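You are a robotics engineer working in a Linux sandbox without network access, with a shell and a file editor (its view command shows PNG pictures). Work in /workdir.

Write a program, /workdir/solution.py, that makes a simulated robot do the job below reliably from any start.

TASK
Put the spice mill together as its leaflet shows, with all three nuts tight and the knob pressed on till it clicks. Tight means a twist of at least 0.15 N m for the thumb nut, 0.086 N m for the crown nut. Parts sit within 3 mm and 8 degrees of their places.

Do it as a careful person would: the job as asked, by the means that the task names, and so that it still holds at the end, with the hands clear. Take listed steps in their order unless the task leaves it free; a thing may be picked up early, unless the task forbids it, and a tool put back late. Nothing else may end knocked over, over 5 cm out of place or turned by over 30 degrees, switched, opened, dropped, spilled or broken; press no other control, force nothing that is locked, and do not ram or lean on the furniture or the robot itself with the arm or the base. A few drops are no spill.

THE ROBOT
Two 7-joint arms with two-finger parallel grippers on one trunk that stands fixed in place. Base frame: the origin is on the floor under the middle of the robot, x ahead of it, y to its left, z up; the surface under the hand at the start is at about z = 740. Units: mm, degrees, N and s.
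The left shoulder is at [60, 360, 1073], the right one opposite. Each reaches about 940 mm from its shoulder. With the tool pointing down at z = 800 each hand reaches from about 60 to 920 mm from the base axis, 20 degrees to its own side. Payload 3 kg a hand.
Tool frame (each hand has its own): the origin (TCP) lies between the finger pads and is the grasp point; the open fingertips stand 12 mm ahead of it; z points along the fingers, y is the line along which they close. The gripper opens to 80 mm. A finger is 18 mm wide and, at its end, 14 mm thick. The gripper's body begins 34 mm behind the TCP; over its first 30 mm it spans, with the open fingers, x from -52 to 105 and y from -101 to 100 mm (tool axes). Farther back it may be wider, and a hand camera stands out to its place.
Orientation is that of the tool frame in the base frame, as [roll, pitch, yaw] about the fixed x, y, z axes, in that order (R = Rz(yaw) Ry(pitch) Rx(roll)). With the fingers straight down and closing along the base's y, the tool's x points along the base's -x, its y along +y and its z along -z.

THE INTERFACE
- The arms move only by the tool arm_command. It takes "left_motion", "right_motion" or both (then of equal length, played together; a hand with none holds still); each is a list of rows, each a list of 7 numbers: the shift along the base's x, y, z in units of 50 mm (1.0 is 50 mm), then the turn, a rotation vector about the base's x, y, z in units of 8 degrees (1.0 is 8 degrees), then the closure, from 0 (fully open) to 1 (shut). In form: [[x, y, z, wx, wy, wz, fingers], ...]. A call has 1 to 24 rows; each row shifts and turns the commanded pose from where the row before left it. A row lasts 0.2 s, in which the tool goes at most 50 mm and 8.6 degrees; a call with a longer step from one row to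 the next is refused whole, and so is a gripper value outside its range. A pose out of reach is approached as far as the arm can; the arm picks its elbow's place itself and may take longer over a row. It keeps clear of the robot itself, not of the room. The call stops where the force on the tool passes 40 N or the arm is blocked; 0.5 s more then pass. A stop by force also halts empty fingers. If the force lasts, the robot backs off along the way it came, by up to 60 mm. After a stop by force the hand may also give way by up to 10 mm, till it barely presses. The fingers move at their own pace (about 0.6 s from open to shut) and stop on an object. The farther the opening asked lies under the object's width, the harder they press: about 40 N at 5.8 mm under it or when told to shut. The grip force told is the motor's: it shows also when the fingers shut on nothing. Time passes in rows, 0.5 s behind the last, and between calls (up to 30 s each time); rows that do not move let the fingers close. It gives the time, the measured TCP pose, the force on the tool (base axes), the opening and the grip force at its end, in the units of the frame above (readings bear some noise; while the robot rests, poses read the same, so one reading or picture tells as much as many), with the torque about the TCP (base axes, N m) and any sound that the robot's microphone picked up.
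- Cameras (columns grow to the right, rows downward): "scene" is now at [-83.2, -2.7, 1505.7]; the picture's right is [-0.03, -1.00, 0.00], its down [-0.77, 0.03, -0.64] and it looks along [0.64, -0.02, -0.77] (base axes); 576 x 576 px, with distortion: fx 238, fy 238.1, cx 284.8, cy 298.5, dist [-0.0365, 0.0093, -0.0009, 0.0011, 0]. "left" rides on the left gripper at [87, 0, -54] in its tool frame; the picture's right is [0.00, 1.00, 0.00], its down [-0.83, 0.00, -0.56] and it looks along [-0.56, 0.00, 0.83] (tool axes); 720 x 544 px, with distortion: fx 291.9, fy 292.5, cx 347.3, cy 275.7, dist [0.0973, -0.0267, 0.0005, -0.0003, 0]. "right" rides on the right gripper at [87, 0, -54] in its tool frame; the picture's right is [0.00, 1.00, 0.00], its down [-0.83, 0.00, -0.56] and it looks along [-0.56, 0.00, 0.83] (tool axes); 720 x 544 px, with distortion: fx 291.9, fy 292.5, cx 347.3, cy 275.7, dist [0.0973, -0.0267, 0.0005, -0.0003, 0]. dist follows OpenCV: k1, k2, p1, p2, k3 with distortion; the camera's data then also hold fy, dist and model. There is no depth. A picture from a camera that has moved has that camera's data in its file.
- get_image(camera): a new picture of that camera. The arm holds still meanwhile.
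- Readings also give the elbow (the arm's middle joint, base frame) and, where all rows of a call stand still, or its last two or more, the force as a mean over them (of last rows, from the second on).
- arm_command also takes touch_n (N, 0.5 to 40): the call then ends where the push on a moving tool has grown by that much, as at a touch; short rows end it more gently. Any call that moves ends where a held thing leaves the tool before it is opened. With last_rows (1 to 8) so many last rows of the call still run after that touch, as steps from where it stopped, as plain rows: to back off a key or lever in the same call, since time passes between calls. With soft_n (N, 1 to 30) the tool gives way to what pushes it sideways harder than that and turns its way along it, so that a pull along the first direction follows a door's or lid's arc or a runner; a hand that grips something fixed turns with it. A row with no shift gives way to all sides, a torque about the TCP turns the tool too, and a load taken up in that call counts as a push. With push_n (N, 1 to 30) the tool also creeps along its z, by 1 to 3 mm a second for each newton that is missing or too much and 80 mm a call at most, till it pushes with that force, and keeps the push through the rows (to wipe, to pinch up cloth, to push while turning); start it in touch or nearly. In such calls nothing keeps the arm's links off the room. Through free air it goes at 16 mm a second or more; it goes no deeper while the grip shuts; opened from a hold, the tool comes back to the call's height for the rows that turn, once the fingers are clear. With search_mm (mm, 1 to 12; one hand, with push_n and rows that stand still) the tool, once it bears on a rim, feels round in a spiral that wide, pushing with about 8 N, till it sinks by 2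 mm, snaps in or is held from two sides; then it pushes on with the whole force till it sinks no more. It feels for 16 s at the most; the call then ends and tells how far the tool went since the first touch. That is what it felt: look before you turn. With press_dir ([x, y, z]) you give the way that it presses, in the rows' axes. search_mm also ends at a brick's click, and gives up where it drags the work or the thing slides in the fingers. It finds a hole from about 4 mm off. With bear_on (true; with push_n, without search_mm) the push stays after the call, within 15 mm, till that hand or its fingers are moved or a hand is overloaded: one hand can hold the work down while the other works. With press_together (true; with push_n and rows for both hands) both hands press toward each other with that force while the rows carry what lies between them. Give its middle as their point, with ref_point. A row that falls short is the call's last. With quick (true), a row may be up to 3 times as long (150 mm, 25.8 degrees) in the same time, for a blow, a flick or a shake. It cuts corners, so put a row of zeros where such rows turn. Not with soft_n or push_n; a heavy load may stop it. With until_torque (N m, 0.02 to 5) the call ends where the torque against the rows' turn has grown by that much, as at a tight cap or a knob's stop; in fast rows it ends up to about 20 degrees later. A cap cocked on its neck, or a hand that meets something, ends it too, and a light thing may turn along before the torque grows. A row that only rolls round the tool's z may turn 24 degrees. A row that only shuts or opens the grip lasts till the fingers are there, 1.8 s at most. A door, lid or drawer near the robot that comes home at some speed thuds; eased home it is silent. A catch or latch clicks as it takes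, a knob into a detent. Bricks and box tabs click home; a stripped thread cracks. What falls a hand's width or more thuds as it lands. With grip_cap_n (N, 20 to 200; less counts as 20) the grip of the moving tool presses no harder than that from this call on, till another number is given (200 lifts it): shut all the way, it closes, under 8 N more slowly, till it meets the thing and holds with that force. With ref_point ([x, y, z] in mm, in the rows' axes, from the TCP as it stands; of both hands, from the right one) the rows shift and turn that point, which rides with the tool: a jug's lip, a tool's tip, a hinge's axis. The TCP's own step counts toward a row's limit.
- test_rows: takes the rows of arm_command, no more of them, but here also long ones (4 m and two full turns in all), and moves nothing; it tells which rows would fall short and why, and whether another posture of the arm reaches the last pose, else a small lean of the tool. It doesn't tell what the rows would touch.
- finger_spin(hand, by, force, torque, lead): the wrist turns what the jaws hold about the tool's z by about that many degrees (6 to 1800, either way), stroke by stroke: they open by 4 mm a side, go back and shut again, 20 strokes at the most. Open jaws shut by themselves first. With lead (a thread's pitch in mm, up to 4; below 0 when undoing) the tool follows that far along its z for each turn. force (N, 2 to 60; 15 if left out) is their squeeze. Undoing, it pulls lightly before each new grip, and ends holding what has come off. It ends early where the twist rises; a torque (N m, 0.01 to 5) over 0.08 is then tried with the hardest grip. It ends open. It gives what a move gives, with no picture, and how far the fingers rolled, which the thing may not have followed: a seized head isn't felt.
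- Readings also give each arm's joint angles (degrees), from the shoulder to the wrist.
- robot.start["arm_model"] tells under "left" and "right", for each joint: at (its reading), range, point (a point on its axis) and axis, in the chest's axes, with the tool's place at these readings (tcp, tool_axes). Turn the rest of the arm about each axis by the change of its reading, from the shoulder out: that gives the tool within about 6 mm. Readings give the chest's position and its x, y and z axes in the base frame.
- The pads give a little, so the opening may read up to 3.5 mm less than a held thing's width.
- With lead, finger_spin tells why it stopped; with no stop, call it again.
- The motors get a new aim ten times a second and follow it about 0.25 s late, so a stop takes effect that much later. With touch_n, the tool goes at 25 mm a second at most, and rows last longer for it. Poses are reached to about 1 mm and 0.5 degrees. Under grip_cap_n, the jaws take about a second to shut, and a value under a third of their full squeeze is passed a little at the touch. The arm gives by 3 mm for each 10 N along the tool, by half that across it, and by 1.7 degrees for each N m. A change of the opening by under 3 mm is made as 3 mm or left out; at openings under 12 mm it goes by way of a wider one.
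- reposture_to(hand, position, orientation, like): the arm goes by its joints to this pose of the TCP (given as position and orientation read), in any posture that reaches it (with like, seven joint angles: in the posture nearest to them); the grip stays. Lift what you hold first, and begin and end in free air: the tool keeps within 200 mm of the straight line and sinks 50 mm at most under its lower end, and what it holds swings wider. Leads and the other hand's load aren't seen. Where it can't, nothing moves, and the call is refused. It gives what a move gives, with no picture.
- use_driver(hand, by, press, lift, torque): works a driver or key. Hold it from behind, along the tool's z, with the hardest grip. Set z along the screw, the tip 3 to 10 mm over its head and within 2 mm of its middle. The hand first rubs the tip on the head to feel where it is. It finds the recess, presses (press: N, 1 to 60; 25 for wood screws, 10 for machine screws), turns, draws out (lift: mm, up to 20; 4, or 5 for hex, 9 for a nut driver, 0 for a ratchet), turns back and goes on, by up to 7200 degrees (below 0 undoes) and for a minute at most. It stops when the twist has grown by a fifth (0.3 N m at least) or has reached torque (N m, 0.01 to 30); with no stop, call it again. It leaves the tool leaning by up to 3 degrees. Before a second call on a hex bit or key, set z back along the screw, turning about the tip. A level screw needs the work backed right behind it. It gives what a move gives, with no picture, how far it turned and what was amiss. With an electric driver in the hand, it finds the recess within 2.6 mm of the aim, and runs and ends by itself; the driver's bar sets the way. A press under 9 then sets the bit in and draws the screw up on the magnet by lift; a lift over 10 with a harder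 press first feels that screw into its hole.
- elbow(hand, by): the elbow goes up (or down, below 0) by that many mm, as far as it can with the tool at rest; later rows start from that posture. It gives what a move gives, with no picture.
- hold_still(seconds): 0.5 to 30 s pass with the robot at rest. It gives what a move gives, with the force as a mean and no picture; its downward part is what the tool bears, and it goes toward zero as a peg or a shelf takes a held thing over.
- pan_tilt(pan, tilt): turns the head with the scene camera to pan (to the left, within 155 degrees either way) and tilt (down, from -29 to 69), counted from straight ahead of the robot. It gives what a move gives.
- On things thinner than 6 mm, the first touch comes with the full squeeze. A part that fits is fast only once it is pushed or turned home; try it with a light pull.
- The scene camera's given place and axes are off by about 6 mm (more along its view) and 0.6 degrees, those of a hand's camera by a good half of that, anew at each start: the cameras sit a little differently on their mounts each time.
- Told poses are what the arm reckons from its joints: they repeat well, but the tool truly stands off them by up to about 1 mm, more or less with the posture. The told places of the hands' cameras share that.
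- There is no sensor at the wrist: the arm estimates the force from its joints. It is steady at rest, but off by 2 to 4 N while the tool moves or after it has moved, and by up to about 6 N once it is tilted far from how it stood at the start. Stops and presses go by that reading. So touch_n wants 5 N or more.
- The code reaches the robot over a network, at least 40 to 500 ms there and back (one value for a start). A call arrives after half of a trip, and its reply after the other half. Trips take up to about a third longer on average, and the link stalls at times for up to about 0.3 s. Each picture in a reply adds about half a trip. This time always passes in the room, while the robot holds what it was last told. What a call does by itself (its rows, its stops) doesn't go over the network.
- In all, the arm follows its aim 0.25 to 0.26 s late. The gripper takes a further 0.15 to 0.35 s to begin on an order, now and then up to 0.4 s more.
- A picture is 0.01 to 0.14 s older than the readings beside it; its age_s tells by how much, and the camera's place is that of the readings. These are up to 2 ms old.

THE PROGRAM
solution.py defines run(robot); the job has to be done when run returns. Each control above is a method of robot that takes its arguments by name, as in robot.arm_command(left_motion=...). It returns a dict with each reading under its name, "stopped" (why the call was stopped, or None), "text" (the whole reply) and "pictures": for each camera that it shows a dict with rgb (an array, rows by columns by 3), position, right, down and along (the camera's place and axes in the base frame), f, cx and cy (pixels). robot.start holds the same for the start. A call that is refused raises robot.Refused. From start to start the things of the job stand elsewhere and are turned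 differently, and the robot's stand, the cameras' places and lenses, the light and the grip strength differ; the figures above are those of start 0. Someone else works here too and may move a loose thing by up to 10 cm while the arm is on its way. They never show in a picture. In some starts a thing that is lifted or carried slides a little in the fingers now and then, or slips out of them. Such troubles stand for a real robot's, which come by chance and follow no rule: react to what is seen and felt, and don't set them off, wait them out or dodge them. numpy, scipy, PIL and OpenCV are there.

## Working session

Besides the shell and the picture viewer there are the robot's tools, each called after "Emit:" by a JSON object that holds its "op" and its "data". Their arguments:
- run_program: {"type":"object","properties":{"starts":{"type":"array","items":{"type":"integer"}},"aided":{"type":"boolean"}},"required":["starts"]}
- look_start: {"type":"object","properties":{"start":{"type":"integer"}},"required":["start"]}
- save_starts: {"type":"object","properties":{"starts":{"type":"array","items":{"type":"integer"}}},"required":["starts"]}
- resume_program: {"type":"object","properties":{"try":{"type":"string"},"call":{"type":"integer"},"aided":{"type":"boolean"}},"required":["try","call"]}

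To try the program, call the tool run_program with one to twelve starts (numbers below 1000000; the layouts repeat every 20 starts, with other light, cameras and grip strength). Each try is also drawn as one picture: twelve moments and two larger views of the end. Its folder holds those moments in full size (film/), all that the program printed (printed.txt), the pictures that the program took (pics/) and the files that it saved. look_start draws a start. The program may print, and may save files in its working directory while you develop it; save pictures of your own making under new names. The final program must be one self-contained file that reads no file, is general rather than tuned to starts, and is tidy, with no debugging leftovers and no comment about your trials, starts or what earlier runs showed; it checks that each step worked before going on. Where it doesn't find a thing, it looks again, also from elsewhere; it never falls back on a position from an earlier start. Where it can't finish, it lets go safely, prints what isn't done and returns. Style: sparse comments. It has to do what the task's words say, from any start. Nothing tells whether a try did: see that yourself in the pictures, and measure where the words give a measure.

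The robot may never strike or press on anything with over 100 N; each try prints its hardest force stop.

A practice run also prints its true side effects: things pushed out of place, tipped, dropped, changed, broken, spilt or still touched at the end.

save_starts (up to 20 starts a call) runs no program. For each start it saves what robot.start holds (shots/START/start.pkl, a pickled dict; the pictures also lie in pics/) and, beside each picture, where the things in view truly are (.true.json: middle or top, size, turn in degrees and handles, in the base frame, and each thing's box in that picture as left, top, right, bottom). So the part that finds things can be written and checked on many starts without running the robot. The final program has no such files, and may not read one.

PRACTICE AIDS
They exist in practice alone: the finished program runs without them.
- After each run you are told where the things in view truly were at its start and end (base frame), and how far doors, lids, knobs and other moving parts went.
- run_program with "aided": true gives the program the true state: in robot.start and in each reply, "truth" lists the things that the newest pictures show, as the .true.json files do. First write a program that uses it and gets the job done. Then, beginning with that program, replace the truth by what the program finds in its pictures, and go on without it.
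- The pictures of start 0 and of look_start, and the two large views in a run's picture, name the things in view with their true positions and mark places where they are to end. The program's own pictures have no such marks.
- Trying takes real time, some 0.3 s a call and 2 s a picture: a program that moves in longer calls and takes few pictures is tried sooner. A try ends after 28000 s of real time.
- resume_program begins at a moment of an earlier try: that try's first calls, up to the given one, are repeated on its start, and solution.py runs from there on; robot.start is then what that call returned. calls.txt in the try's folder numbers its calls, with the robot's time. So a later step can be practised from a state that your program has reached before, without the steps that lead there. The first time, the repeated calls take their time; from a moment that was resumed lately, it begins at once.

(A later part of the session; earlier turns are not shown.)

```bash
cd /workdir && cat src/f_survey.py
```

```text
# ---------------------------------------------------------------- finding things

# the easily mistaken ones come last, when the others' places are taken
PARTS = ('hopper', 'crank', 'ring', 'collar', 'block', 'spindle', 'drawer', 'washer', 'cone',
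         'thumb nut', 'thumb nut', 'spacer', 'crown nut', 'knob')
LABEL = np.array([(x, -70.2, z) for x in range(-20, 21, 4) for z in range(55, 64, 2)])
STATIONS = ((520, 330, -24), (720, 330, -12), (720, 90, -12), (520, 90, -24))
DETOURS = ((0, 0, 0), (-50, 40, 20), (-20, -50, -20))

# the turns in which a part may come to rest when it has fallen over
FALLEN = {
    'knob': [turn(y=90), turn(y=76), turn(y=180)], 'cone': [turn(y=103.6), turn(y=180)], 'thumb nut': [turn(y=90), turn(y=180)],
    'spindle': [turn(y=92.6)], 'spacer': [turn(y=90)], 'crown nut': [turn(y=90)],
    'ring': [turn(x=90), turn(x=90) @ turn(z=35), turn(x=90) @ turn(z=-35), turn(x=180)],
    'drawer': [turn(y=90), turn(y=-90), turn(x=-90), turn(x=177.4)], 'crank': [turn(x=90), turn(x=-90), turn(y=-90), turn(y=188.2)],
}


def rests(name):
    return [np.eye(4)] + FALLEN.get(name, [])


def rested(shape, pose):
    """The shape, turned as in this pose, set on the level zero with its middle over the origin."""
    pose = frame(rotation=pose[:3, :3])
    return shift(*-apply(pose, shape.middle)[:2], -shape.span(pose)[0]) @ pose


def levelled(name, pose):
    """The part turned, as little as may be, from this pose into a rest on the level zero."""
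    up, ups = pose[2, :3], [rest[2, :3] for rest in rests(name)]
    if SHAPES[name].period < 360:
        ups = [apply(turn(z=bearing(up) - bearing(other)), other) for other in ups]
    nearest = max(ups, key=lambda other: other @ up)
    axis = np.cross(nearest, up)
    return rested(SHAPES[name], pose @ turn(*axis / (norm(axis) + 1e-9) * np.degrees(np.arctan2(norm(axis), nearest @ up))))


def leans(name, pose):
    return norm(rotation_between(pose, levelled(name, pose))) > 6


def tumble(views, thing, floor):
    """The poses that fit best near the thing's place, however it lies or leans there, each with its edge score."""
    shape, dice = thing.shape, np.random.default_rng(0)
    size = min(norm(shape.high - shape.low) / 8, 12)

    def climb(pose, spread):
        noise = spread * dice.normal(size=(200, 5)) * np.linspace(0, 1.5, 200)[:, None]
        poses = np.tile(np.eye(4), (len(noise), 1, 1))
        poses[:, :3, :3] = Rotation.from_rotvec(12 * noise[:, :3], degrees=True).as_matrix() @ pose[:3, :3]
        poses[:, :2, 3] = apply(pose, shape.middle)[:2] + size * noise[:, 3:] - poses[:, :2, :3] @ shape.middle
        poses[:, 2, 3] = floor - (poses[:, 2, :3] @ shape.skin.T).min(1)
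        poses = poses[np.linalg.norm((poses @ [*shape.middle, 1])[:, :2] - thing.middle[:2], axis=1) < 3.5 * size]
        scores = rate(views, shape, pose, inverse(pose) @ poses, 0.6 + 2.5 * spread)
        return scores.max(), poses[scores.argmax()]

    def alike(a, b):
        return all(a[:3, axis] @ b[:3, axis] > 0.85 for axis in ((0, 2) if shape.period == 360 else (2,)))

    found = [(0, shift(*thing.middle[:2], floor) @ turn(z=yaw) @ rested(shape, rest)) for rest in rests(thing.name)
             for yaw in range(0, 360 if lies(rest) else max(shape.period, 1), 20)]
    for spread, keep in ((1, 16), (1, 12), (0.6, 10), (0.6, 8), (0.3, 6), (0.3, 5), (0.15, 5), (0.1, 5)):
        found = sorted((climb(pose, spread) for _, pose in found), key=lambda match: -match[0])
        found = [a for k, a in enumerate(found) if not any(alike(a[1], b[1]) for b in found[:k])][:keep]
    return found


class Survey(Bench):
    surveys = 0
    calibrated = False
    bare = None

    def survey(self):
        """Looks over the whole table and finds everything anew; from other places again while a part is missing."""
        for _ in DETOURS:
            views = self.overview()
            self.spot_box(views)
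            views += self.box_views()
            if not self.calibrated:
                self.calibrate(views)
            elif len(self.mill) == 1:
                self.set_box(refine(self.hide(views[-8:], self.box), self.box.shape, self.box.pose, UPRIGHT, reaches=(10, 5, 3, 2))[0])
                self.face_box(views)
            self.find_box(views[-8:], 10)
            self.spot_parts(views)
            if all(len(self.named(name)) >= PARTS.count(name) for name in PARTS):
                if self.bare is None:
                    self.bare = self.fixtures[0].shape.free
                return

    def overview(self):
        dx, dy, yaw = DETOURS[self.surveys % len(DETOURS)]
        self.surveys += 1
        views = []
        for arm in sorted(self.arms, key=lambda arm: arm.parked):
            for x, y, pitch in STATIONS:
                self.travel(arm, tool_at([x + dx, arm.sign * (y + dy), TABLE + 260], arm.sign * yaw, pitch), OPEN)
                views.append(arm.view())
        return views

    def box_views(self):
        views = []
        for arm in sorted(self.arms, key=lambda arm: arm.parked):
            ahead = bearing(spot(self.box.pose) - arm.shoulder)
            for back, side, height, yaw, pitch in ((110, 90, 190, 0, 0), (60, -90, 215, 0, -25), (20, 0, 200, 60, 0), (20, 0, 200, -60, 0)):
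                place = spot(self.box.pose) + side * heading(ahead + 90) + height * UP
                poses = (tool_at(place - k * heading(ahead), ahead + yaw, pitch) for k in range(back, 400, 20))
                for pose in itertools.islice(filter(arm.reaches, poses), 1):
                    self.travel(arm, pose)
                    views.append(arm.view())
        return views

    def spot_box(self, views):
        def fit(pose):
            self.set_box(pose)
            return refine(self.hide(views, self.box), self.box.shape, pose, UPRIGHT, reaches=(4, 3, 2, 2))

        scores, poses = zip(*Chart(views).search('box', np.eye(4), 3))
        if self.calibrated:
            known = self.box.pose
            poses = [known] + [rolled(pose, 90 * round(wrap(yaw_of(known) - yaw_of(pose)) / 90)) for pose in poses]
            self.set_box(max(map(fit, poses), key=lambda match: match[1])[0])
        elif scores[0] > 0.2:
            self.things = [Thing('box', poses[0])]
        else:
            raise Failed('the box is not to be seen')

    def calibrate(self, views):
        """Finds, on the box, how each hand's camera truly sits."""
        for _ in range(2):
            for arm in self.arms:
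                own = [view for view in views if view.arm is arm]
                pose, support = refine(own[-4:], self.box.shape, self.box.pose, UPRIGHT, reaches=(14, 10, 7, 5, 3, 2, 1.5, 1.5), mount=True)
                if support < 0.4:
                    raise Failed('the box does not show clearly')
                arm.mount = inverse(own[-1].told) @ own[-1].pose
                for view in own:
                    view.pose = view.told @ arm.mount
            self.set_box(pose)
            self.face_box(views)
        self.calibrated = True

    def face_box(self, views):
        """Tells the box's front by its studs and notches and by the yellow label over the drawer."""
        def merit(pose):
            seen = [(view, view.sees(apply(pose, LABEL), (self.box.shape, pose))) for view in views]
            tints = [np.quantile(view.tint(view.sample(view.pixels(apply(pose, LABEL[shown]))))[:, 1], 0.8)
                     for view, shown in seen if shown.mean() > 0.6]
            return rate(views, self.box.shape, pose, [np.eye(4)], 1.0)[0] + (np.median(tints) if tints else 0.06)

        self.set_box(max((self.box.pose @ turn(z=yaw) for yaw in (0, 90, 180, 270)), key=merit))

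    def find_box(self, views, reach=6):
        self.hide(views, self.box)
        pose, support = refine(views, self.box.shape, self.box.pose, UPRIGHT, reaches=(reach, 4, 3, 2, 1.5, 1.5))
        self.note('box', self.box, views, pose, support)
        if support < 0.45:
            raise Failed('the box is not where it was')
        self.set_box(pose)

    def measure(self, views, thing, reach=6.0):
        """Fits the thing near its known pose. Returns the pose and its support."""
        self.hide(views, thing)
        arc = 24 if lies(thing.pose) or thing.name == 'ring' else 8 if thing.shape.period and thing.name != 'spindle' else 0
        pose, _ = sweep(views, thing.shape, thing.pose, reach, reach / 6, range(-arc, arc + 1, 4))
        spread = (2, 2, 3, 6, 6) if thing.caught else UPRIGHT[:5]
        return refine(views, thing.shape, pose, (*spread, 20 if arc else 0.01), pivot=thing.shape.middle)

    def spot_parts(self, views):
        """Keeps the parts that are where they were and searches for the others.
        Once all have been seen, only what was bare table then is searched, and a part may have fallen since."""
        known, self.things, self.fixtures = [t for t in self.things if t not in self.mill], self.mill, []
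        for thing in known:
            if not thing.caught and self.examine(thing, views) > 0.6:
                self.things.append(thing)
        later, doubts = self.bare is not None, []
        chart = Chart(self.hide(views, None), free=self.bare if later else 1)
        for name in PARTS:
            if len(self.named(name)) < PARTS.count(name):
                matches = self.on_table(name, chart, rests(name)[:None if later else 1 + (name == 'knob')])
                merit, support, thing = self.best_match(name, matches, views)
                if support < 0.7 and name in self.targets:
                    hung = self.best_match(name, self.over_seat(name, views), views, True)
                    merit, support, thing = max((merit, support, thing), hung, key=lambda match: match[0])
                thing = thing if support > 0.42 else None
                if thing:
                    self.admit(thing)
                if later and (not thing or not thing.caught and (support < 0.75 or fallen(thing.pose))):
                    doubts.append((name, thing, matches))
        self.fixtures = [Thing('clutter', standing(0, 0), Terrain(chart, self.things))]
        for name, thing, matches in doubts:
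            self.look_closer(name, thing, matches + self.on_lid(name, views), views)
        if doubts:
            self.fixtures = [Thing('clutter', standing(0, 0), Terrain(chart, self.things))]

    def on_table(self, name, chart, turns):
        matches = [(0.4, block.pose @ shift(z=6)) for block in self.named('block') if name == 'spindle']
        for rest in turns[name == 'spindle':]:
            found = chart.search(name, rested(SHAPES[name], rest), 4 + 2 * PARTS.count(name))
            matches += [(score * (0.8 if fallen(rest) else 1), pose) for score, pose in found]
        return matches

    def on_lid(self, name, views):
        middle = spot(self.box.pose)[:2]
        chart = Chart(self.hide(views, self.box), middle - 112, middle + 112)
        return [(0.6 * score, pose) for rest in rests(name)[name == 'spindle':]
                for score, pose in chart.search(name, raised(rested(SHAPES[name], rest), LID), 3)]

    def look_closer(self, name, guess, matches, views):
        """Looks from near at the likeliest places of a part that shows badly or seems to have fallen."""
        places = [Thing(name, pose) for _, pose in sorted(matches, key=lambda match: -match[0])]
        best, tried = (0.0, 0.0, None), []
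        for place in [guess] * bool(guess) + places:
            if best[1] > 0.6 or len(tried) == 4:
                break
            arm = min(self.arms, key=lambda arm: norm(place.middle - arm.shoulder))
            tool = tool_at(place.middle, bearing(place.middle - arm.shoulder))
            arm.opening, heights = OPEN, (100, 130, 170)
            if (all(norm(place.middle - other) > 25 for other in tried) and (place is guess or self.has_room(place))
                    and self.vantage(arm, tool, heights) is not None):
                tried.append(place.middle)
                near = self.looks(arm, tool, heights, heights) + views
                self.forget(guess)
                best = max(best, *self.poses_at(place, near), key=lambda match: match[0])
        if best[1] > 0.42:
            self.things.append(best[2])

    def poses_at(self, place, views):
        """The ways in which the part may be at this place, each with its merit and support."""
        name, floor = place.name, place.shape.span(place.pose)[0]
        views = self.nearest(views, place)[:3]
        for pose in [place.pose] + [pose for _, pose in tumble(views, place, floor)] * bool(views):
            thing = Thing(name, pose)
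            thing.caught = leans(name, pose) and self.room(thing.shape, pose, self.fixtures) < 8
            if not thing.caught:
                thing.pose = shift(*thing.middle[:2], floor) @ levelled(name, pose)
            support = self.examine(thing, views)
            yield support + rate(views, thing.shape, thing.pose, [np.eye(4)], 1.0)[0], support, thing

    def over_seat(self, name, views):
        """Matches for a part that has gone onto its shaft, all the way or not."""
        shape, seat = SHAPES[name], self.box.pose @ self.targets[name]
        moves = [turn(z=yaw) @ turn(x=tilt) for yaw in range(0, shape.period or 1, 4) for tilt in ((0, 10, -10) if name == 'ring' else (0,))]
        views = sorted(self.hide(views, None), key=lambda view: norm(spot(view.pose) - spot(seat)))[:6]
        scores = {z: rate(views, shape, raised(seat, z), moves, 1.0) for z in range(0, 22, 2)}
        return [(score.max() / 2, raised(seat, z) @ moves[score.argmax()]) for z, score in scores.items()]

    def best_match(self, name, matches, views, caught=False):
        """The merit and support of the likeliest match, and the thing there."""
        best = (0.0, 0.0, None)
        for score, pose in sorted(matches, key=lambda match: -match[0]):
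            if score > 0.08 and score + 0.85 > best[0]:
                thing = Thing(name, pose)
                thing.caught = caught
                support = self.examine(thing, views)
                if support and score + support > best[0]:
                    best = (score + support, support, thing)
        return best

    def has_room(self, thing):
        hosts = self.mill * thing.caught + self.named('block') * (thing.name == 'spindle')
        return self.room(thing.shape, thing.pose, hosts) > -3 and all(
            norm(thing.middle - other.middle) > 12 for other in self.obstacles(hosts))

    def nearest(self, views, thing):
        views = sorted(self.hide(views, thing), key=lambda view: norm(spot(view.pose) - spot(thing.pose)))
        return list(itertools.islice((v for v in views if len(v.edges(thing.shape, thing.pose)) > 0.4 * len(thing.shape.edges)), 4))

    def examine(self, thing, views):
        """Fits the thing to the nearest pictures, if its place is free. Returns the support."""
        views = self.has_room(thing) and self.nearest(views, thing)
        if not views:
            return 0.0
        pose, support = self.measure(views, thing, 12 if thing.name == 'drawer' else 4)
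        self.note('spotted', thing, views[:1], pose, support)
        thing.found_at(pose)
        return support

    def admit(self, thing):
        self.things.append(thing)
        if thing.caught:
            seat, target = inverse(self.box.pose) @ thing.pose, self.targets[thing.name]
            askew = wrap(yaw_of(seat) - yaw_of(target), 180) if thing.shape.period == 180 else 0
            if norm(spot(seat) - spot(target)) < 2.5 and tilt_of(seat) < 5 and abs(askew) < 5 and thing.name not in ('crank', 'knob'):
                thing.seat, thing.pose = target.copy(), self.box.pose @ target
```

```bash
cd /workdir && cat src/g_hands.py
```

```text
# ---------------------------------------------------------------- picking and putting down

ALL_ROUND = tuple(range(0, 360, 15))
ALONG, ACROSS = (0, 180), (90, 270)
PITCHES = ((0,), (15, -15), (24, -30, -42), (-47,))
SLANTS = (30, 24, -47)
PECKS = [frame(radius * heading(first + angle)) for radius, first in ((1.3, 0), (2.5, 30)) for angle in (0, 180, 60, 240, 120, 300)]

# parts that have to be turned right for the last of their way down: its length, and the step in which turns are tried
KEYED = {'hopper': (22, 1.2), 'crank': (10, 5)}

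# a standing part's grips: x, y and the fingertips' height in its frame, its width there, the hand's yaws;
# the first is the one that it is fitted with
GRIPS = {
    'drawer': [((0, 15, 15), 58, ACROSS), ((0, 50, 22), 58, ACROSS), ((0, 85, 22), 58, ACROSS),
               ((0, -2, 29), 12, ALONG), ((0, 98, 20), 4, ALONG)],
    'spindle': [((0, 0, 63), 9, ALL_ROUND)],
    'cone': [((0, 0, 2), 29.5, ALL_ROUND)],
    'ring': [((0, 0, 8.5), 44.6, [way + off for way in ALONG for off in range(-40, 41, 10)]),
             ((32.5, 0, 2), 7, ALONG), ((-32.5, 0, 2), 7, ALONG)],
    'spacer': [((0, 0, 8), 15.5, ALL_ROUND)],
    'hopper': [((0, 0, 32.5), 21, ALONG), ((0, 0, 37), 21, ALL_ROUND)],
    'thumb nut': [((0, 0, 6.5), 24, ALL_ROUND)],
    'washer': [((0, 0, 1.2), 22, ALL_ROUND)],
    'collar': [((0, 0, 1.5), 37.6, ALL_ROUND)],
    'crank': [((18, 0, 1.5), 18, ALONG), ((36, 0, 1.5), 18, ALONG), ((55, 0, 1.5), 18, ALONG), ((CRANK_THROW, 0, 9), 6, ACROSS)],
    'crown nut': [((0, 0, 3), 22.8, ALL_ROUND)],
    'knob': [((0, 0, 17), 26, ALL_ROUND)],
}


# a fallen part's grips: the point between the pads, its width there and its axis along which the fingers close, if it matters
PINCHES = {
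    'knob': [((0, 0, 27), 26, None), ((0, 0, 17), 34, 2)],
    'spindle': [((0, 0, 70), 9, None)],
    'spacer': [((0, 0, 14), 15.5, None), ((0, 0, 10), 20, 2)],
    'cone': [((0, 0, 13), 29.5, None), ((0, 0, 10), 20, 2)],
    'thumb nut': [((0, 0, 13.5), 24, None), ((0, 0, 7), 14, 2)],
    'crown nut': [((0, 0, 13.5), 22.8, None), ((0, 0, 9.5), 19, 2)],
    'ring': [((0, 0, 16.5), 44.6, None), ((0, 0, 8), 16, 2)],
    'drawer': [((0, -4, 20), 64, 0), ((0, 50, 17.5), 35, 2), ((0, 85, 17.5), 35, 2), ((0, 50, 17.5), 58, 0)],
    'crank': [((62, 0, 4), 18, 1), ((30, 0, 4), 18, 1), ((36, 0, 4), 8, 2), ((12, 0, 4), 8, 2), ((CRANK_THROW, 0, 19), 6, 0)],
}


def grasp_at(anchor, yaw, pitch):
    """The tool pose whose pads are centred over the anchor and reach down to it."""
    sine, cosine = np.sin(np.radians(pitch)), np.cos(np.radians(pitch))
    return anchor @ tool_at(-3.5 * sine * heading(yaw) + (12 * cosine + 8.5 * abs(sine)) * UP, yaw, pitch)


def grips_of(thing, pose):
    """The thing's grips at this pose: anchor, width and yaws."""
    if not fallen(pose):
        return [(pose @ shift(*point), span, yaws) for point, span, yaws in GRIPS[thing.name]]
    grips, (floor, top) = [], thing.shape.span(pose)
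    for point, span, axis in PINCHES.get(thing.name, ()):
        (x, y, z), way = apply(pose, point), pose[:3, 2 if axis is None else axis]
        tips = top - (12 if thing.shape.period else 20) if axis == 2 else z - 7
        anchor = shift(x, y, max(tips, floor + 1.5)) @ turn(z=bearing(way))
        if axis is None:
            grips.append((anchor, span, ALONG if lies(pose) else ALL_ROUND))
        elif abs(way[2]) < 0.4:
            grips.append((anchor @ turn(y=-np.degrees(np.arcsin(way[2]))), span, ACROSS))
    return grips


def first_grip(thing, pose):
    return grips_of(thing, pose)[:1]


def askew_grips(thing, pose):
    """A last resort for a lying thing: it may turn between the fingers as they shut."""
    grips, (x, y, z) = [], apply(pose, thing.shape.middle)
    for yaw in (30, 60, 120, 150) if lies(pose) else ():
        anchor = shift(x, y, max(z - 7, thing.shape.span(pose)[0] + 1.5)) @ turn(z=bearing(pose[:3, 2]) + yaw)
        across = apply(inverse(anchor) @ pose, thing.shape.skin)[:, 1]
        grips.append((anchor @ shift(y=(across.min() + across.max()) / 2), np.ptp(across), ALONG))
    return [grip for grip in grips if grip[1] < OPEN - 10]


def setting_down(grasp, rest, releases, fall=4):
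    """The move, if any, to the first of the releases at which the hand clears the table with no greater fall."""
    for release in releases:
        low = apply(release @ inverse(grasp.hold), hand_shape(round(grasp.span + 14)).skin)[:, 2].min()
        if low > 1.5 - fall:
            return [Move(grasp, rest, raised(release, max(1.5 - low, 0)))]
    return []


Grasp = collections.namedtuple('Grasp', 'arm hold span opening merit')

# a grasp, how the thing is to rest, and the pose near to that in which it is let go
Move = collections.namedtuple('Move', 'grasp rest release')


class Handling(Survey):
    def grasps(self, thing, pose, pitches=(0,), grips=grips_of, skip=()):
        """The free grasps of the thing at this pose, best first."""
        found, skip = [], [thing, *skip]
        for rank, (anchor, span, yaws) in enumerate(grips(thing, pose)):
            for arm, yaw, pitch in itertools.product(self.arms, yaws, pitches):
                tool = grasp_at(anchor, yaw, pitch)
                if not arm.reaches(tool, 8 if pitch > -45 else 1):
                    continue
                if fallen(pose) and gap(hand_shape(round(span + 4)), tool, thing.shape, pose) < 0.5:
                    continue
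                for opening in (min(span + 20, OPEN), span + 9):
                    room = self.clearance(arm, tool, opening, skip)
                    if room > 1:
                        room = min(room, *(self.clearance(arm, raised(tool, z), opening, skip) for z in (25, 55)))
                    if room > 6 or room < -6:
                        break
                if room > (1 if pose[2, 3] > TABLE + 50 else 2.5):
                    merit = min(room, 14) - rank - abs(pitch) / 6 - arm.strain(tool)
                    found.append(Grasp(arm, inverse(tool) @ pose, span, opening, merit))
        return sorted(found, key=lambda grasp: -grasp.merit)

    def see_load(self, arm, view):
        """The held thing's pose in the tool frame, as it shows."""
        view.hiders = []
        pivot = spot(inverse(arm.hold) @ shift(z=3.5))
        pose, support = refine([view], arm.load.shape, view.tool @ arm.hold, (3, 0.3, 3, 0.3, 4, 0.3),
                               view.tool[:3, :3], pivot, (12, 8, 5, 3, 2, 1.5, 1.5))
        self.note('held', arm.load, [view], pose, support, view.tool @ arm.hold)
        return inverse(view.tool) @ pose

    def has_slid(self, arm, view):
        """Whether the held thing shows elsewhere in the fingers than when it was taken; its hold then follows."""
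        arm.check_grip()
        hold = self.see_load(arm, view)
        now, *earlier = (view.pixels(apply(view.tool @ h, arm.load.shape.edges[:, :3])) for h in (hold, arm.hold, arm.sight))
        moved = min(np.linalg.norm(now - pixels, axis=1).mean() for pixels in earlier) * view.scale(spot(view.tool))
        if moved > 1.7:
            self.trace(arm, 'SLID %.1f' % moved)
            arm.hold = arm.sight = hold
        return moved > 1.7

    def pick(self, thing, grasp):
        """Returns the arm that holds the thing, or None if a closer look has called for another grasp."""
        arm = grasp.arm
        arm.opening = grasp.opening
        tool = thing.pose @ inverse(grasp.hold)
        top = max(self.CRUISE - self.lowest(arm, tool), 70)
        views = self.looks(arm, tool, (45, 70, 100, top), (top, top + 30))
        pose, support = self.measure(views, thing)
        self.note('found', thing, views, pose, support)
        if support < 0.4 or refine(views[-1:], thing.shape, pose, (0.5, 0.5, 0.5, 0.01, 0.01, 1), reaches=(1.5,))[1] < 0.3:
            self.forget(thing)
            raise Failed('the %s is not where it was' % thing.name)
        hung = thing.caught and tilt_of(pose) < 14 and pose[2, 3] > TABLE + 40
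        thing.found_at(frame(spot(pose)) @ turn(z=yaw_of(pose)) if hung else pose)
        planned, tool = tool, thing.pose @ inverse(grasp.hold)
        if abs(wrap(facing(tool) - facing(planned))) > 15 or self.clearance(arm, tool, grasp.opening, [thing]) < 0:
            return None
        above = arm.aim[2, 3] - tool[2, 3]
        arm.move(raised(tool, above), raised(tool, min(thing.top + 4 - self.lowest(arm, tool), above)), step=20)
        if not arm.ease(tool, 10):
            self.forget(thing)
            raise Failed('the hand met something at the %s' % thing.name)
        arm.settle(tool)
        if abs(arm.grip(0) - grasp.span + 1) > 3:
            self.forget(thing)
            raise Failed('the %s is not in the fingers' % thing.name)
        arm.load, arm.grasp, arm.origin, arm.hold = thing, grasp, thing.pose, inverse(arm.pose) @ thing.pose
        arm.hold[1, 3] = grasp.hold[1, 3]
        arm.sight = self.see_load(arm, arm.view())
        if not arm.slide([0, 0, 30], step=10):
            raise Failed('the %s could not be lifted' % thing.name)
        return arm

    def let_go(self, arm):
        thing = arm.load
        thing.pose = arm.pose @ arm.hold
        arm.grip(arm.width + 12)
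        arm.load = None
        if abs(arm.aim[2, 1]) > 0.4:
            arm.move(arm.aim @ shift(z=-25), step=8)
        arm.slide([0, 0, max(thing.top + 12 - self.lowest(arm, arm.aim), 20)], step=15)

    def left_to_go(self, arm, place):
        return float((arm.pose @ arm.hold)[2, 3] - place[2, 3])

    def sink(self, arm, place, entry, beyond=1.0, slack=2.4):
        """Lowers the held thing to a place, from entry mm above it by touch, feeling for the hole wherever it is caught."""
        start = raised(place, entry + 3) @ inverse(arm.hold)
        arm.move(raised(start, arm.aim[2, 3] - start[2, 3]), step=30)
        arm.move(start, step=15)
        arm.check_grip()
        arm.settle(start)
        for _ in range(12):
            left = self.left_to_go(arm, place)
            arm.slide([0, 0, -left - beyond], touch_n=6)
            self.trace(arm, 'sink %.1f' % self.left_to_go(arm, place))
            arm.check_grip()
            if apart(arm.pose @ arm.hold, place) > 6:
                break
            if self.left_to_go(arm, place) < slack:
                return
            if left - self.left_to_go(arm, place) < 1.5 and not self.feel_in(arm, self.left_to_go(arm, place)):
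                break
        raise Failed('the %s does not go down' % arm.load.name)

    def feel_in(self, arm, left):
        """Whether the held thing gets past what it bears on: by a spiral, else lifted and set down a little elsewhere,
        since a loose shaft follows a spiral."""
        centre, axis = arm.pose, frame(spot(arm.pose @ arm.hold))
        length, twist = KEYED.get(arm.load.name, (0, 0))
        trials = [axis @ turn(z=k * twist) @ inverse(axis) for k in (1, -1, 2, -2, 3, -3)] if left < length else PECKS
        for trial in [None] + trials:
            if trial is not None:
                over = raised(trial @ centre, 2.5)
                arm.play([raised(arm.aim, over[2, 3] - arm.aim[2, 3])] * 2 + [over] * 2)
                arm.settle(over, 0.4, 2)
                arm.move(raised(arm.aim, -5.5), step=2)
                self.trace(arm, 'peck %.1f' % (arm.pose[2, 3] - centre[2, 3]))
            if arm.pose[2, 3] > centre[2, 3] - 1.6 and (trial is None or left < length and arm.load.name == 'crank'):
                arm.play([arm.aim] * 3, push_n=6, search_mm=3, press_dir=[0, 0, -1])
                self.trace(arm, 'search %.1f' % (arm.pose[2, 3] - centre[2, 3]))
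            arm.check_grip()
            if arm.pose[2, 3] < centre[2, 3] - 1.6:
                return True
        return False

    def put_down(self, arm, rest, release):
        thing = arm.load
        self.travel(arm, raised(release @ inverse(arm.hold), 45))
        self.has_slid(arm, arm.view())
        if thing.name == 'spindle' and not fallen(rest):
            self.sink(arm, release, 16, 0.0)
        else:
            arm.move(raised(release @ inverse(arm.hold), 14), step=15)
            arm.ease(raised(release @ inverse(arm.hold), -0.5), 7)
        arm.check_grip()
        short = self.left_to_go(arm, release)
        if short > 4 and rest is not arm.origin:
            raise Failed('the %s met something on its way down' % thing.name)
        self.let_go(arm)
        thing.pose, thing.caught = rest, False
        if short > 4 or leans(thing.name, rest) or norm(rotation_between(rest, release)) > 20:
            self.forget(thing)
            raise Failed('the %s did not come down level' % thing.name)

    def free_spots(self, thing, reserved):
        """Places on the table with room for the thing, the handiest first."""
        spots = np.array([(x, y, TABLE) for x in range(380, 781, 20) for y in range(-400, 281, 20)], float)
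        size = max(np.linalg.norm((thing.shape.skin - thing.shape.middle)[:, :2], axis=1).max(), thing.shape.height / 2)
        spare = np.full(len(spots), 45.0)
        for other in self.obstacles([thing]) + reserved:
            distance = np.min([other.shape.distance(apply(inverse(other.pose), spots + z * UP)) for z in (3, 20)], axis=0)
            spare = np.minimum(spare, distance - size - (30 if other.shape.height > 60 else 0))
        cost = np.linalg.norm(spots - spot(thing.pose), axis=1) / 20 + np.linalg.norm(spots[:, :2] - (470, 0), axis=1) / 10 - spare
        chosen = []
        for index in np.argsort(cost):
            if spare[index] > 14 and all(norm(spots[index] - other) > 55 for other in chosen):
                chosen.append(spots[index])
                yield spots[index, :2]

    def find_move(self, thing, moves, reserved, wanted):
        """One of the moves, carried over to a place on the table that the hand can bring the thing to."""
        for x, y in self.free_spots(thing, reserved) if moves else ():
            options = [(m.grasp, place, place @ m.rest, place @ m.release @ inverse(m.grasp.hold), m.release)
                       for place in (standing(x, y, yaw) for yaw in range(0, 360, 30)) for m in moves]
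            options = [option for option in options if option[0].arm.reaches(option[3], 25)]
            refused = []
            for grasp, place, rest, tool, release in sorted(options, key=lambda o: o[0].arm.strain(o[3]) - o[0].merit)[:40]:
                if any(np.allclose(rest, other) for other in refused) or len(refused) > (6 if thing.shape.period or lies(rest) else 0):
                    continue
                if self.clearance(grasp.arm, tool, grasp.span + 14, [thing]) > 3:
                    if wanted(rest):
                        return Move(grasp, rest, place @ release)
                    refused.append(rest)
        return None

    def tippings(self, thing, pose):
        """The moves that bring a fallen thing nearer to upright: it is turned about the fingers' closing line
        or, held by its faces, rolled till it falls the rest of the way."""
        moves = []
        for grasp in self.grasps(thing, pose, (0, *SLANTS)) if fallen(pose) else ():
            by_faces, along = abs(grasp.hold[1, 2]) > 0.7, (pose @ inverse(grasp.hold))[:3, 2]
            if by_faces != (along[2] < -0.92) or by_faces and not thing.shape.period or len(moves) >= 12:
                continue
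            axis = np.cross(pose[:3, 2], UP) if by_faces else np.cross(UP, along)
            angle = min(tilt_of(pose) - tilt_of(rest) for rest in rests(thing.name) if tilt_of(rest) < tilt_of(pose) - 45)
            turned = [rested(thing.shape, turn(*axis / norm(axis) * (angle - short)) @ pose)
                      for short in ((0, 45, 55) if by_faces else (0, 6, 12, 17))]
            if not leans(thing.name, turned[0]) and tilt_of(turned[0]) < tilt_of(pose) - 45:
                steady = thing.name == 'crank' and fallen(turned[0])
                moves += setting_down(grasp, levelled(thing.name, turned[0]), turned[:1 if steady else None], 20 if by_faces else 5)
        return moves

    def plan_aside(self, thing, wanted=None, reserved=(), grips=grips_of):
        """A move to a free place; a fallen thing is stood up on the way, as far as that can be done from there."""
        def leads_on(pose):
            if fallen(pose) and thing.name != 'spindle':
                return self.tippings(thing, pose)
            return wanted(pose) if wanted else self.grasps(thing, pose, grips=first_grip)

        if thing.name == 'spindle' and not fallen(thing.pose):
            return None
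        rest, reserved = levelled(thing.name, thing.pose), list(reserved)
        move = thing.name != 'spindle' and self.find_move(thing, self.tippings(thing, thing.pose), reserved, leads_on)
        for pitches in PITCHES:
            move = move or self.find_move(thing, [m for grasp in self.grasps(thing, thing.pose, pitches, grips)[:12]
                                                  for m in setting_down(grasp, rest, [rest], 8)], reserved, leads_on)
        return move

    def carry(self, thing, move):
        self.trace(move.grasp.arm, 'carry %s to %s pitch %.0f tilt %.0f' % (thing.name, spot(move.rest)[:2], lean_of(thing.pose @ inverse(move.grasp.hold)), tilt_of(move.release)))
        if self.pick(thing, move.grasp):
            self.put_down(move.grasp.arm, move.rest, move.release)

    def clear_around(self, thing, reserved):
        """Takes the nearest loose part away from the thing."""
        zone = Thing('zone', standing(*thing.middle[:2]), Shape([Round(0, 50, 115)]))
        for other in sorted(self.movable, key=lambda other: norm(other.middle - thing.middle)):
            if other is not thing and gap(other.shape, other.pose, zone.shape, zone.pose) < 0:
                move = self.plan_aside(other, reserved=[zone, *reserved])
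                if move:
                    self.carry(other, move)
                    return True
        return False

    def fetch(self, thing, usable, reserved=()):
        """Picks the thing in a usable grasp, by way of another place if need be."""
        def best(pose):
            if thing.name == 'spindle':
                choices = (SLANTS[:2],) if fallen(pose) else PITCHES
            else:
                choices = () if fallen(pose) else PITCHES[:1]
            return next((g for pitches in choices for g in self.grasps(thing, pose, pitches, first_grip) if usable(g)), None)

        for _ in range(8):
            grasp = not thing.caught and best(thing.pose)
            if not grasp:
                move = self.plan_aside(thing, best, reserved)
                if move:
                    self.carry(thing, move)
                elif not self.clear_around(thing, reserved):
                    move = self.plan_aside(thing, best, reserved, askew_grips)
                    if not move:
                        break
                    self.carry(thing, move)
            elif self.pick(thing, grasp):
                return grasp.arm
        raise Failed('there is no way to take the %s' % thing.name)
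```

```bash
cd /workdir && cat src/h_box.py src/dev.py src/exlib.py src/ex17.py src/o1.py
```

```text
# ---------------------------------------------------------------- room to work

# what the drawer and the hand that holds it sweep in front of the box
CORRIDOR = Shape([Block(-38, 46, -220, -85, 9, 50), Block(-68, 78, -196, -90, 24, 70), Block(-103, 112, -204, -85, 70, 250),
                  Block(-20, 42, -290, -200, 82, 250)])
FINISHED = Shape([Block(-87, 87, -87, 87, 0, 10), Block(-79, 79, -79, 79, 10, 99), Block(-10, 10, -100, -79, 18, 42),
                  Round(99, 162, 46), Block(0, 85, -14, 14, 128, 156)])


class Placing(Handling):
    def place_box(self):
        """Takes the box to where both hands reach it, its front toward the robot and the drawer's way free."""
        fixed, berths = [t for t in self.things if t not in self.movable], collections.Counter()
        for _ in range(20):
            path, in_path, in_front = self.plan_box(fixed, berths)
            stranded = self.stranded(path[-1])
            reserved = [Thing('box', pose) for pose in path[::3] + path[-1:]] + [Thing('corridor', path[-1], CORRIDOR)]
            first = in_path + [t for t in stranded if berths[t] < 125]
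            if not first and len(path) > 1:
                self.move_box(path)
            elif first or in_front:
                for thing in first or in_front:
                    move = self.plan_aside(thing, reserved=reserved)
                    if move:
                        self.carry(thing, move)
                        break
                else:
                    fixed += first or in_front
                    berths.update({t: 25 if berths[t] else 50 for t in stranded})
            else:
                return
        raise Failed('there is no room for the box')

    def stranded(self, place):
        """The parts that the hand could not get at with the finished mill at this place."""
        self.fixtures.append(Thing('mill', place, FINISHED))
        parts = [t for t in self.movable if apart(place, t.pose) < 240
                 and not any(self.grasps(t, t.pose, pitches, skip=self.movable + [self.box]) for pitches in PITCHES)]
        self.fixtures.pop()
        return parts

    def plan_box(self, fixed, berths):
        """The way of the box that disturbs least: the poses, the parts in its path and before its front."""
        x, y, yaw = *spot(self.box.pose)[:2], yaw_of(self.box.pose)
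        arm = min(self.arms, key=lambda arm: norm(spot(self.box.pose) - arm.shoulder))
        xs, ys, yaws = x + np.arange(-260, 101, 10), y + np.arange(-220, 221, 10), yaw + np.arange(0, 360, 7.5)
        start = (26, 22, 0)
        places = np.stack(np.meshgrid(xs, ys, [TABLE], indexing='ij'), -1)[:, :, 0]
        turns = np.array([turn(z=a)[:3, :3] for a in yaws])
        stretch = {a: np.linalg.norm((places - a.shoulder)[..., :2], axis=2)[..., None] for a in self.arms}
        askew = abs(wrap(yaws + 90))
        excess = np.maximum(np.maximum(*stretch.values()) - 725, 545 - places[..., :1]) / 4
        excess = np.maximum(excess, askew - 12)
        goals = excess <= 0
        goals[start] = excess[start] < 4
        closed = np.broadcast_to((stretch[arm] > max(stretch[arm][start], 760)) | (places[..., :1] < 480), goals.shape).copy()

        rim, lane = rectangle(-85, 85, -85, 85, 4, 20)[:, :3], CORRIDOR.skin[::7]
        ends = [(places[i, j], turns[k]) for i, j, k in zip(*np.nonzero(goals))]
        effort = np.full(goals.shape, np.inf)
        effort[goals] = np.broadcast_to(askew, goals.shape)[goals] / 4 + [norm(place[:2] - (620, 0)) / 25 for place, _ in ends]
        for fixture in self.fixtures:
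            room = np.stack([fixture.shape.distance(places[:, :, None] + rim @ r.T - TABLE * UP).min(-1) for r in turns], -1)
            closed |= room < min(10, room[start])
            effort[goals] += [60 * (fixture.shape.distance(place + lane @ r.T - TABLE * UP).min() < 0) for place, r in ends]

        parts = self.things[1:]
        hits, blocks = np.zeros((2, *goals.shape), int)
        for bit, part in enumerate(parts):
            points = apply(part.pose, part.shape.skin[::1 + len(part.shape.skin) // 150])
            room = np.stack([np.linalg.norm(np.maximum(abs(((points - places[:, :, None]) @ r)[..., :2]) - 85, 0), axis=-1).min(-1)
                             for r in turns], -1)
            hit = room < min(11, room[start] - 0.5)
            block = np.array([CORRIDOR.distance((points - place) @ r).min() < 3 for place, r in ends], bool)
            block &= part.name != 'drawer'
            if part in self.movable:
                effort[goals] += np.clip(50 - room[goals], 0, 30) / 3 + 200 * (room[goals] < berths[part])
            if part in fixed:
                closed |= hit
                effort[goals] += np.where(block, np.inf, 0)
            else:
                hits |= hit.astype(int) << bit
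                blocks[goals] |= block.astype(int) << bit

        def toll(bits):
            return sum(25 + part.shape.radius / 2 for bit, part in enumerate(parts) if bits >> bit & 1) if bits else 0

        steps = [(step, norm(step) / 2) for step in itertools.product((-1, 0, 1), repeat=3) if any(step)]
        closed[[0, -1]] = closed[:, [0, -1]] = True
        queue, before, best = [(0.0, start, 0, start)], {}, (np.inf, None, 0)
        while queue and queue[0][0] < best[0]:
            cost, node, bits, parent = heapq.heappop(queue)
            if node in before:
                continue
            before[node] = parent
            best = min(best, (cost + effort[node] + toll(blocks[node] & ~bits), node, bits), key=lambda end: end[0])
            for (i, j, k), length in steps:
                other = (node[0] + i, node[1] + j, (node[2] + k) % len(yaws))
                if other not in before and not closed[other]:
                    extra = length + 12 * (node == start) + toll(hits[other] & ~bits)
                    heapq.heappush(queue, (cost + extra, other, bits | hits[other], node))
        _, node, bits = best
        if node is None:
            raise Failed('there is no room for the box')
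        nodes = [node]
        while nodes[0] != start:
            nodes.insert(0, before[nodes[0]])
        path = [standing(xs[i], ys[j], yaws[k], self.box.pose[2, 3] - TABLE) for i, j, k in nodes]
        return path, *([part for bit, part in enumerate(parts) if mask >> bit & 1] for mask in (bits, blocks[node]))

    def box_grip(self, path):
        """As much of the path as one grip lasts, the arm and the grip: the fingers spread across the socket's corners."""
        def course(arm, grip):
            return list(itertools.takewhile(lambda pose: arm.reaches(pose @ grip, 4)
                                            and self.clearance(arm, pose @ grip, 20, [self.box]) > 6, path))

        grips = [tool_at([0, 0, 83], 45 + yaw) for yaw in ALONG + ACROSS]
        return max(((course(arm, grip), arm, grip) for arm in self.arms for grip in grips),
                   key=lambda way: 10 * len(way[0]) - max([way[1].strain(pose @ way[2]) for pose in way[0]], default=0))

    def move_box(self, path):
        path, arm, grip = self.box_grip(path)
        if len(path) < 2:
            raise Failed('the box cannot be taken hold of')
        arm.opening = 12
        self.find_box(self.looks(arm, self.box.pose @ grip, (70, 100), (100, 125)))
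        tool = self.box.pose @ grip
        arm.move(raised(tool, arm.aim[2, 3] - tool[2, 3]), raised(tool, 10), step=20)
        done = arm.ease(tool, 8) and abs(arm.grip(OPEN) - 18.7) < 2
        if done:
            arm.play([raised(tool, z) for z in range(2, 13, 2)] + [raised(pose @ grip, 12) for pose in path[1:]])
            done = not arm.stopped and abs(arm.width - 18.7) < 2
            self.trace(arm, 'moved box %d' % len(path))
            self.set_box(standing(*spot(arm.pose)[:2], facing(arm.pose) - facing(grip), self.box.pose[2, 3] - TABLE))
        if done:
            arm.move(raised(self.box.pose @ grip, 1.5), step=2)
        arm.grip(12)
        arm.slide([0, 0, 40], step=15)
        if not done:
            raise Failed('the box did not come along')
        views = []
        for side in (-40, 40):
            self.travel(arm, tool_at(spot(self.box.pose) + [-130, side, 180], -side / 2), 40)
            views.append(arm.view())
        self.find_box(views, 10)
        self.face_box(views)


# ---------------- dev tail
import pickle, time, os
np.set_printoptions(precision=2, suppress=True, linewidth=200)
NAMES = {'spice mill box': 'box', 'mill drawer': 'drawer', 'mill spindle': 'spindle', 'cone burr': 'cone', 'ring burr': 'ring', 'brass spacer': 'spacer', 'mill hopper': 'hopper', 'nylon washer': 'washer', 'copper collar': 'collar', 'mill crank': 'crank', 'thumb nut': 'thumb nut', 'crown nut': 'crown nut', 'crank knob': 'knob', 'spindle block': 'block'}
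def true_pose(t):
    n = NAMES[t['name']]; x, y, z = t['centre']; a = t['yaw']
    if n == 'drawer': return standing(x, y, a) @ shift(0, -35.5, 0)
    if n == 'crank': return standing(x, y, a) @ shift(-36, 0, 0)
    if n == 'hopper': return standing(x, y, a - 45)
    if n == 'spindle': return standing(x, y, a, 6)
    if n == 'knob' and t['tilt'] > 45: return standing(x, y, a, 13) @ turn(y=-90) @ shift(z=-17)
    return standing(x, y, a)
def truths(things):
    return [(NAMES[t['name']], true_pose(t)) for t in things if t['name'] in NAMES]
def overlay(view, shape, pose, size=300, text=''):
    e = view.edges(shape, pose); allp = view.pixels(apply(pose, shape.skin))
    uv = view.pixels(apply(pose, e[:, :3])) if len(e) else np.zeros((0, 2))
    mid = (allp.min(0) + allp.max(0)) / 2; half = min(max((allp.max(0) - allp.min(0)).max() / 2 + 14, 30), 330); s = size / 2 / half
    M = np.array([[-s, 0, size / 2 + s * mid[0]], [0, -s, size / 2 + s * mid[1]]])
    a = cv2.warpAffine(np.ascontiguousarray(view.picture['rgb'][..., ::-1]), M, (size, size), flags=cv2.INTER_CUBIC)
    a = np.clip((a / 255.) ** .8 * 255, 0, 255).astype(np.uint8)
    for u in uv @ M[:, :2].T + M[:, 2]: cv2.circle(a, (int(round(u[0])), int(round(u[1]))), 1, (255, 255, 0), -1)
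    cv2.putText(a, text, (3, 14), 0, .45, (0, 255, 255), 1)
    return a
def sheet(ims, cols=5):
    ims = list(ims)
    while len(ims) % cols: ims.append(ims[0] * 0)
    return np.vstack([np.hstack(ims[i:i + cols]) for i in range(0, len(ims), cols)])
def fmt(p): return f'[{p[0,3]:.2f} {p[1,3]:.2f} {p[2,3]-TABLE:.2f} yaw {yaw_of(p):.2f} tilt {tilt_of(p):.2f}]'
def state(arm, tag=''):
    print(f'  {tag} t={arm.reading["time_s"]} {arm.side} p={spot(arm.pose)-[0,0,TABLE]} err={spot(arm.pose)-spot(arm.aim)} rot={rotation_between(arm.aim,arm.pose)} F={arm.force} T={arm.torque} w={arm.width} gf={arm.reading[arm.side+"_grip_force"]} stop={arm.stopped}', extra(arm.reading))
def extra(r):
    return [l for l in r['text'].split('\n') if not l.startswith(('left_', 'right_', 'time_s', 'chest', 'head pan')) and 'joints allow' not in l and l != r['stopped']]
IMS = []; LOG = open('log.txt', 'w', buffering=1); TRUTH = {}
def log(*a): print(*a, file=LOG)
def show(view, shape, pose, text=''):
    IMS.append(overlay(view, shape, pose, size=220, text=f'{len(IMS)} {text}')); n = (len(IMS) - 1) // 40
    cv2.imwrite(f'sheet{n}.jpg', sheet(IMS[40 * n:], 8))
def note(self, tag, thing, views, pose, support, was=None):
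    was = thing.pose if was is None else was; err = ''
    ts = [t for t in self.robot.truth if NAMES.get(t['name']) == thing.name]
    if ts:
        c = apply(pose, thing.shape.middle); t = min(ts, key=lambda t: norm(c - t['centre'])); err = f'ERR {(c - t["centre"]).round(1)} true yaw {t["yaw"]} tilt {t["tilt"]}'
    log(f'#{len(IMS)} c{self.robot.n} {tag} {thing.name} {fmt(pose)} d={spot(pose) - spot(was)} r={rotation_between(was, pose)} s={support:.2f} {err}')
    if tag != 'spotted' or support < .5: show(views[-1], thing.shape, pose, f'{tag} {thing.name} {support:.2f}')
def trace(self, arm, tag):
    log(f'  c{self.robot.n} {tag} | t={arm.reading["time_s"]} {arm.side} p={(spot(arm.pose)-[0,0,TABLE]).round(1)} F={arm.force} w={arm.width}', (arm.stopped or '')[:70], [l[:150] for l in extra(arm.reading) if not l.startswith('stops so')] or '')
def note_step(self, index, name):
    log(f'=== done {index} {name} call {self.robot.n} t={self.arms[0].reading["time_s"]}'); save(self, f'step{index}')
def note_trouble(self):
    import traceback; log('!!! TROUBLE', ' < '.join(f'{f.name}:{f.lineno}' for f in traceback.extract_tb(sys.exc_info()[2])[::-1]), sys.exc_info()[1])
    for a in self.arms: trace(self, a, 'state')
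    if hasattr(self, 'patience'):
        self.patience -= 1
        if self.patience < 0: raise SystemExit('out of patience')
import sys
Bench.note, Bench.trace, Bench.note_step, Bench.note_trouble = note, trace, note_step, note_trouble
class Counter:
    def __init__(self, robot, n=0): self.robot, self.n, self.start, self.Refused, self.truth = robot, n, robot.start, robot.Refused, []
    def __getattr__(self, k):
        f = getattr(self.robot, k)
        def g(**a):
            self.n += 1; r = f(**a)
            if k == 'get_image': self.truth = r.get('truth') or []
            elif 'heard' in r['text'] or (r['stopped'] and 'as was asked' not in r['stopped']): log(f'  c{self.n} EVENT', (r['stopped'] or '')[:160], [l[:100] for l in extra(r)])
            return r
        return g
def save(b, name):
    d = dict(n=b.robot.n, things=[(t.name, t.pose, t.seat) for t in b.things], surveys=b.surveys, terrain=[(f.shape.heights, f.shape.low) for f in b.fixtures], targets=b.targets,
             arms=[(a.mount, a.opening, a.aim, a.parked) for a in b.arms])
    pickle.dump(d, open(name + '.pkl', 'wb'))
def load(robot, path):
    d = pickle.load(open('/workdir/runs/' + path + '.pkl', 'rb')); b = Assembly(Counter(robot, d['n'])); b.calibrated = True; b.surveys = d['surveys']; b.targets = d.get('targets', {})
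    for n, p, s in d['things']: t = Thing(n, p); t.seat = s; b.things.append(t)
    for a, (m, o, aim, parked) in zip(b.arms, d['arms']): a.mount, a.opening, a.aim, a.parked = m, o, aim, parked
    for h, low in d['terrain']: b.fixtures.append(terrain(h, low))
    return b
def terrain(h, low):
    t = Terrain.__new__(Terrain); t.heights, t.low = h, low
    t.field = t.distances(); t.high = low + 4 * (np.array(t.field.shape) - 1)
    t.skin, t.radius, t.height, t.middle = np.zeros((0, 3)), np.inf, 0.0, low
    return Thing('clutter', standing(0, 0), t)
def run(robot):
    b = Assembly(Counter(robot)); b.patience = PATIENCE
    if LAST is not None: steps = list(b.steps())[:LAST]; b.steps = lambda: steps
    b.work()
PATIENCE, LAST = 4, None
import random
SEAT={'spindle':(shift(z=48),None),'cone':(shift(z=107),None),'ring':(shift(z=99),None),'spacer':(shift(z=99.5),None),'crank':(shift(z=133.5),None),'crown nut':(shift(z=145.7),None),'knob':(shift(z=141),None),'drawer':(shift(z=150),None),'thumb nut':(shift(z=141),None)}
def tell(b, names):
    b.robot.get_image(camera='scene')
    for t in b.robot.truth:
        if NAMES.get(t['name']) in names: log('TRUE', t['name'], t['centre'], t['tilt'], t['yaw'])
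    for t in b.things:
        if t.name in names: log('FOUND', t.name, t.middle.round(), round(tilt_of(t.pose)), t.caught)
def run(robot):
    b = Assembly(Counter(robot)); b.survey()
    rnd = random.Random(int(b.box.pose[0, 3] * 10))
    names = rnd.sample(['drawer', 'crank', 'crank', 'ring', 'drawer'], 2) + rnd.sample(['knob', 'spacer', 'cone', 'thumb nut', 'crown nut'], 1) + ['spindle']
    names = list(dict.fromkeys(names)); dropped = []
    for name in names:
        thing = b.loose(name)
        try:
            g = next((g for p in PITCHES[:2] for g in b.grasps(thing, thing.pose, p, first_grip)), None)
            arm = g and b.pick(thing, g)
            if not arm: continue
            x, y = next(b.free_spots(thing, []))
            up = tool_at([x, y, TABLE + 190], bearing(np.array([x, y, 0]) - arm.shoulder))
            b.travel(arm, up)
            lean = turn(x=rnd.choice([-70, 70])) if rnd.random() < .6 and name != 'spindle' else turn(y=rnd.choice([60, 80]))
            goal = raised(up, -50) @ lean
            arm.move(up @ lean, goal)
            arm.play([arm.aim] * 2, opening=OPEN); arm.move(arm.aim @ shift(z=-40), raised(arm.aim @ shift(z=-40), 50)); arm.move(raised(up, 30))
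            arm.load = None; b.forget(thing); dropped.append(name)
            b.fixtures.append(Thing('x', standing(x, y), Shape([Round(0, 60, 50)])))
        except (Failed, robot.Refused) as e:
            b.note_trouble(); b.recover()
    log('FINAL SURVEY', b.robot.n); unsure = True
    for name in dropped:
        for trial in range(4):
            try:
                if unsure: b.recover(); b.survey(); unsure = False; tell(b, dropped)
                log('--- fetch', name, b.robot.n)
                if name == 'spindle':
                    if not (540 < b.box.pose[0, 3] < 730): b.place_box()
                    b.stack('spindle', 48, BUSH)
                else:
                    t = b.loose(name); arm = b.fetch(t, lambda g: True)
                    b.put_down(arm, arm.origin, arm.origin)
                log('=== OK', name, b.robot.n, b.arms[0].reading['time_s']); break
            except (Failed, robot.Refused) as e:
                b.note_trouble(); unsure = True
    b.recover()
    for arm in b.arms: b.park(arm)
    tell(b, dropped)
PATIENCE, LAST = 9, None
```

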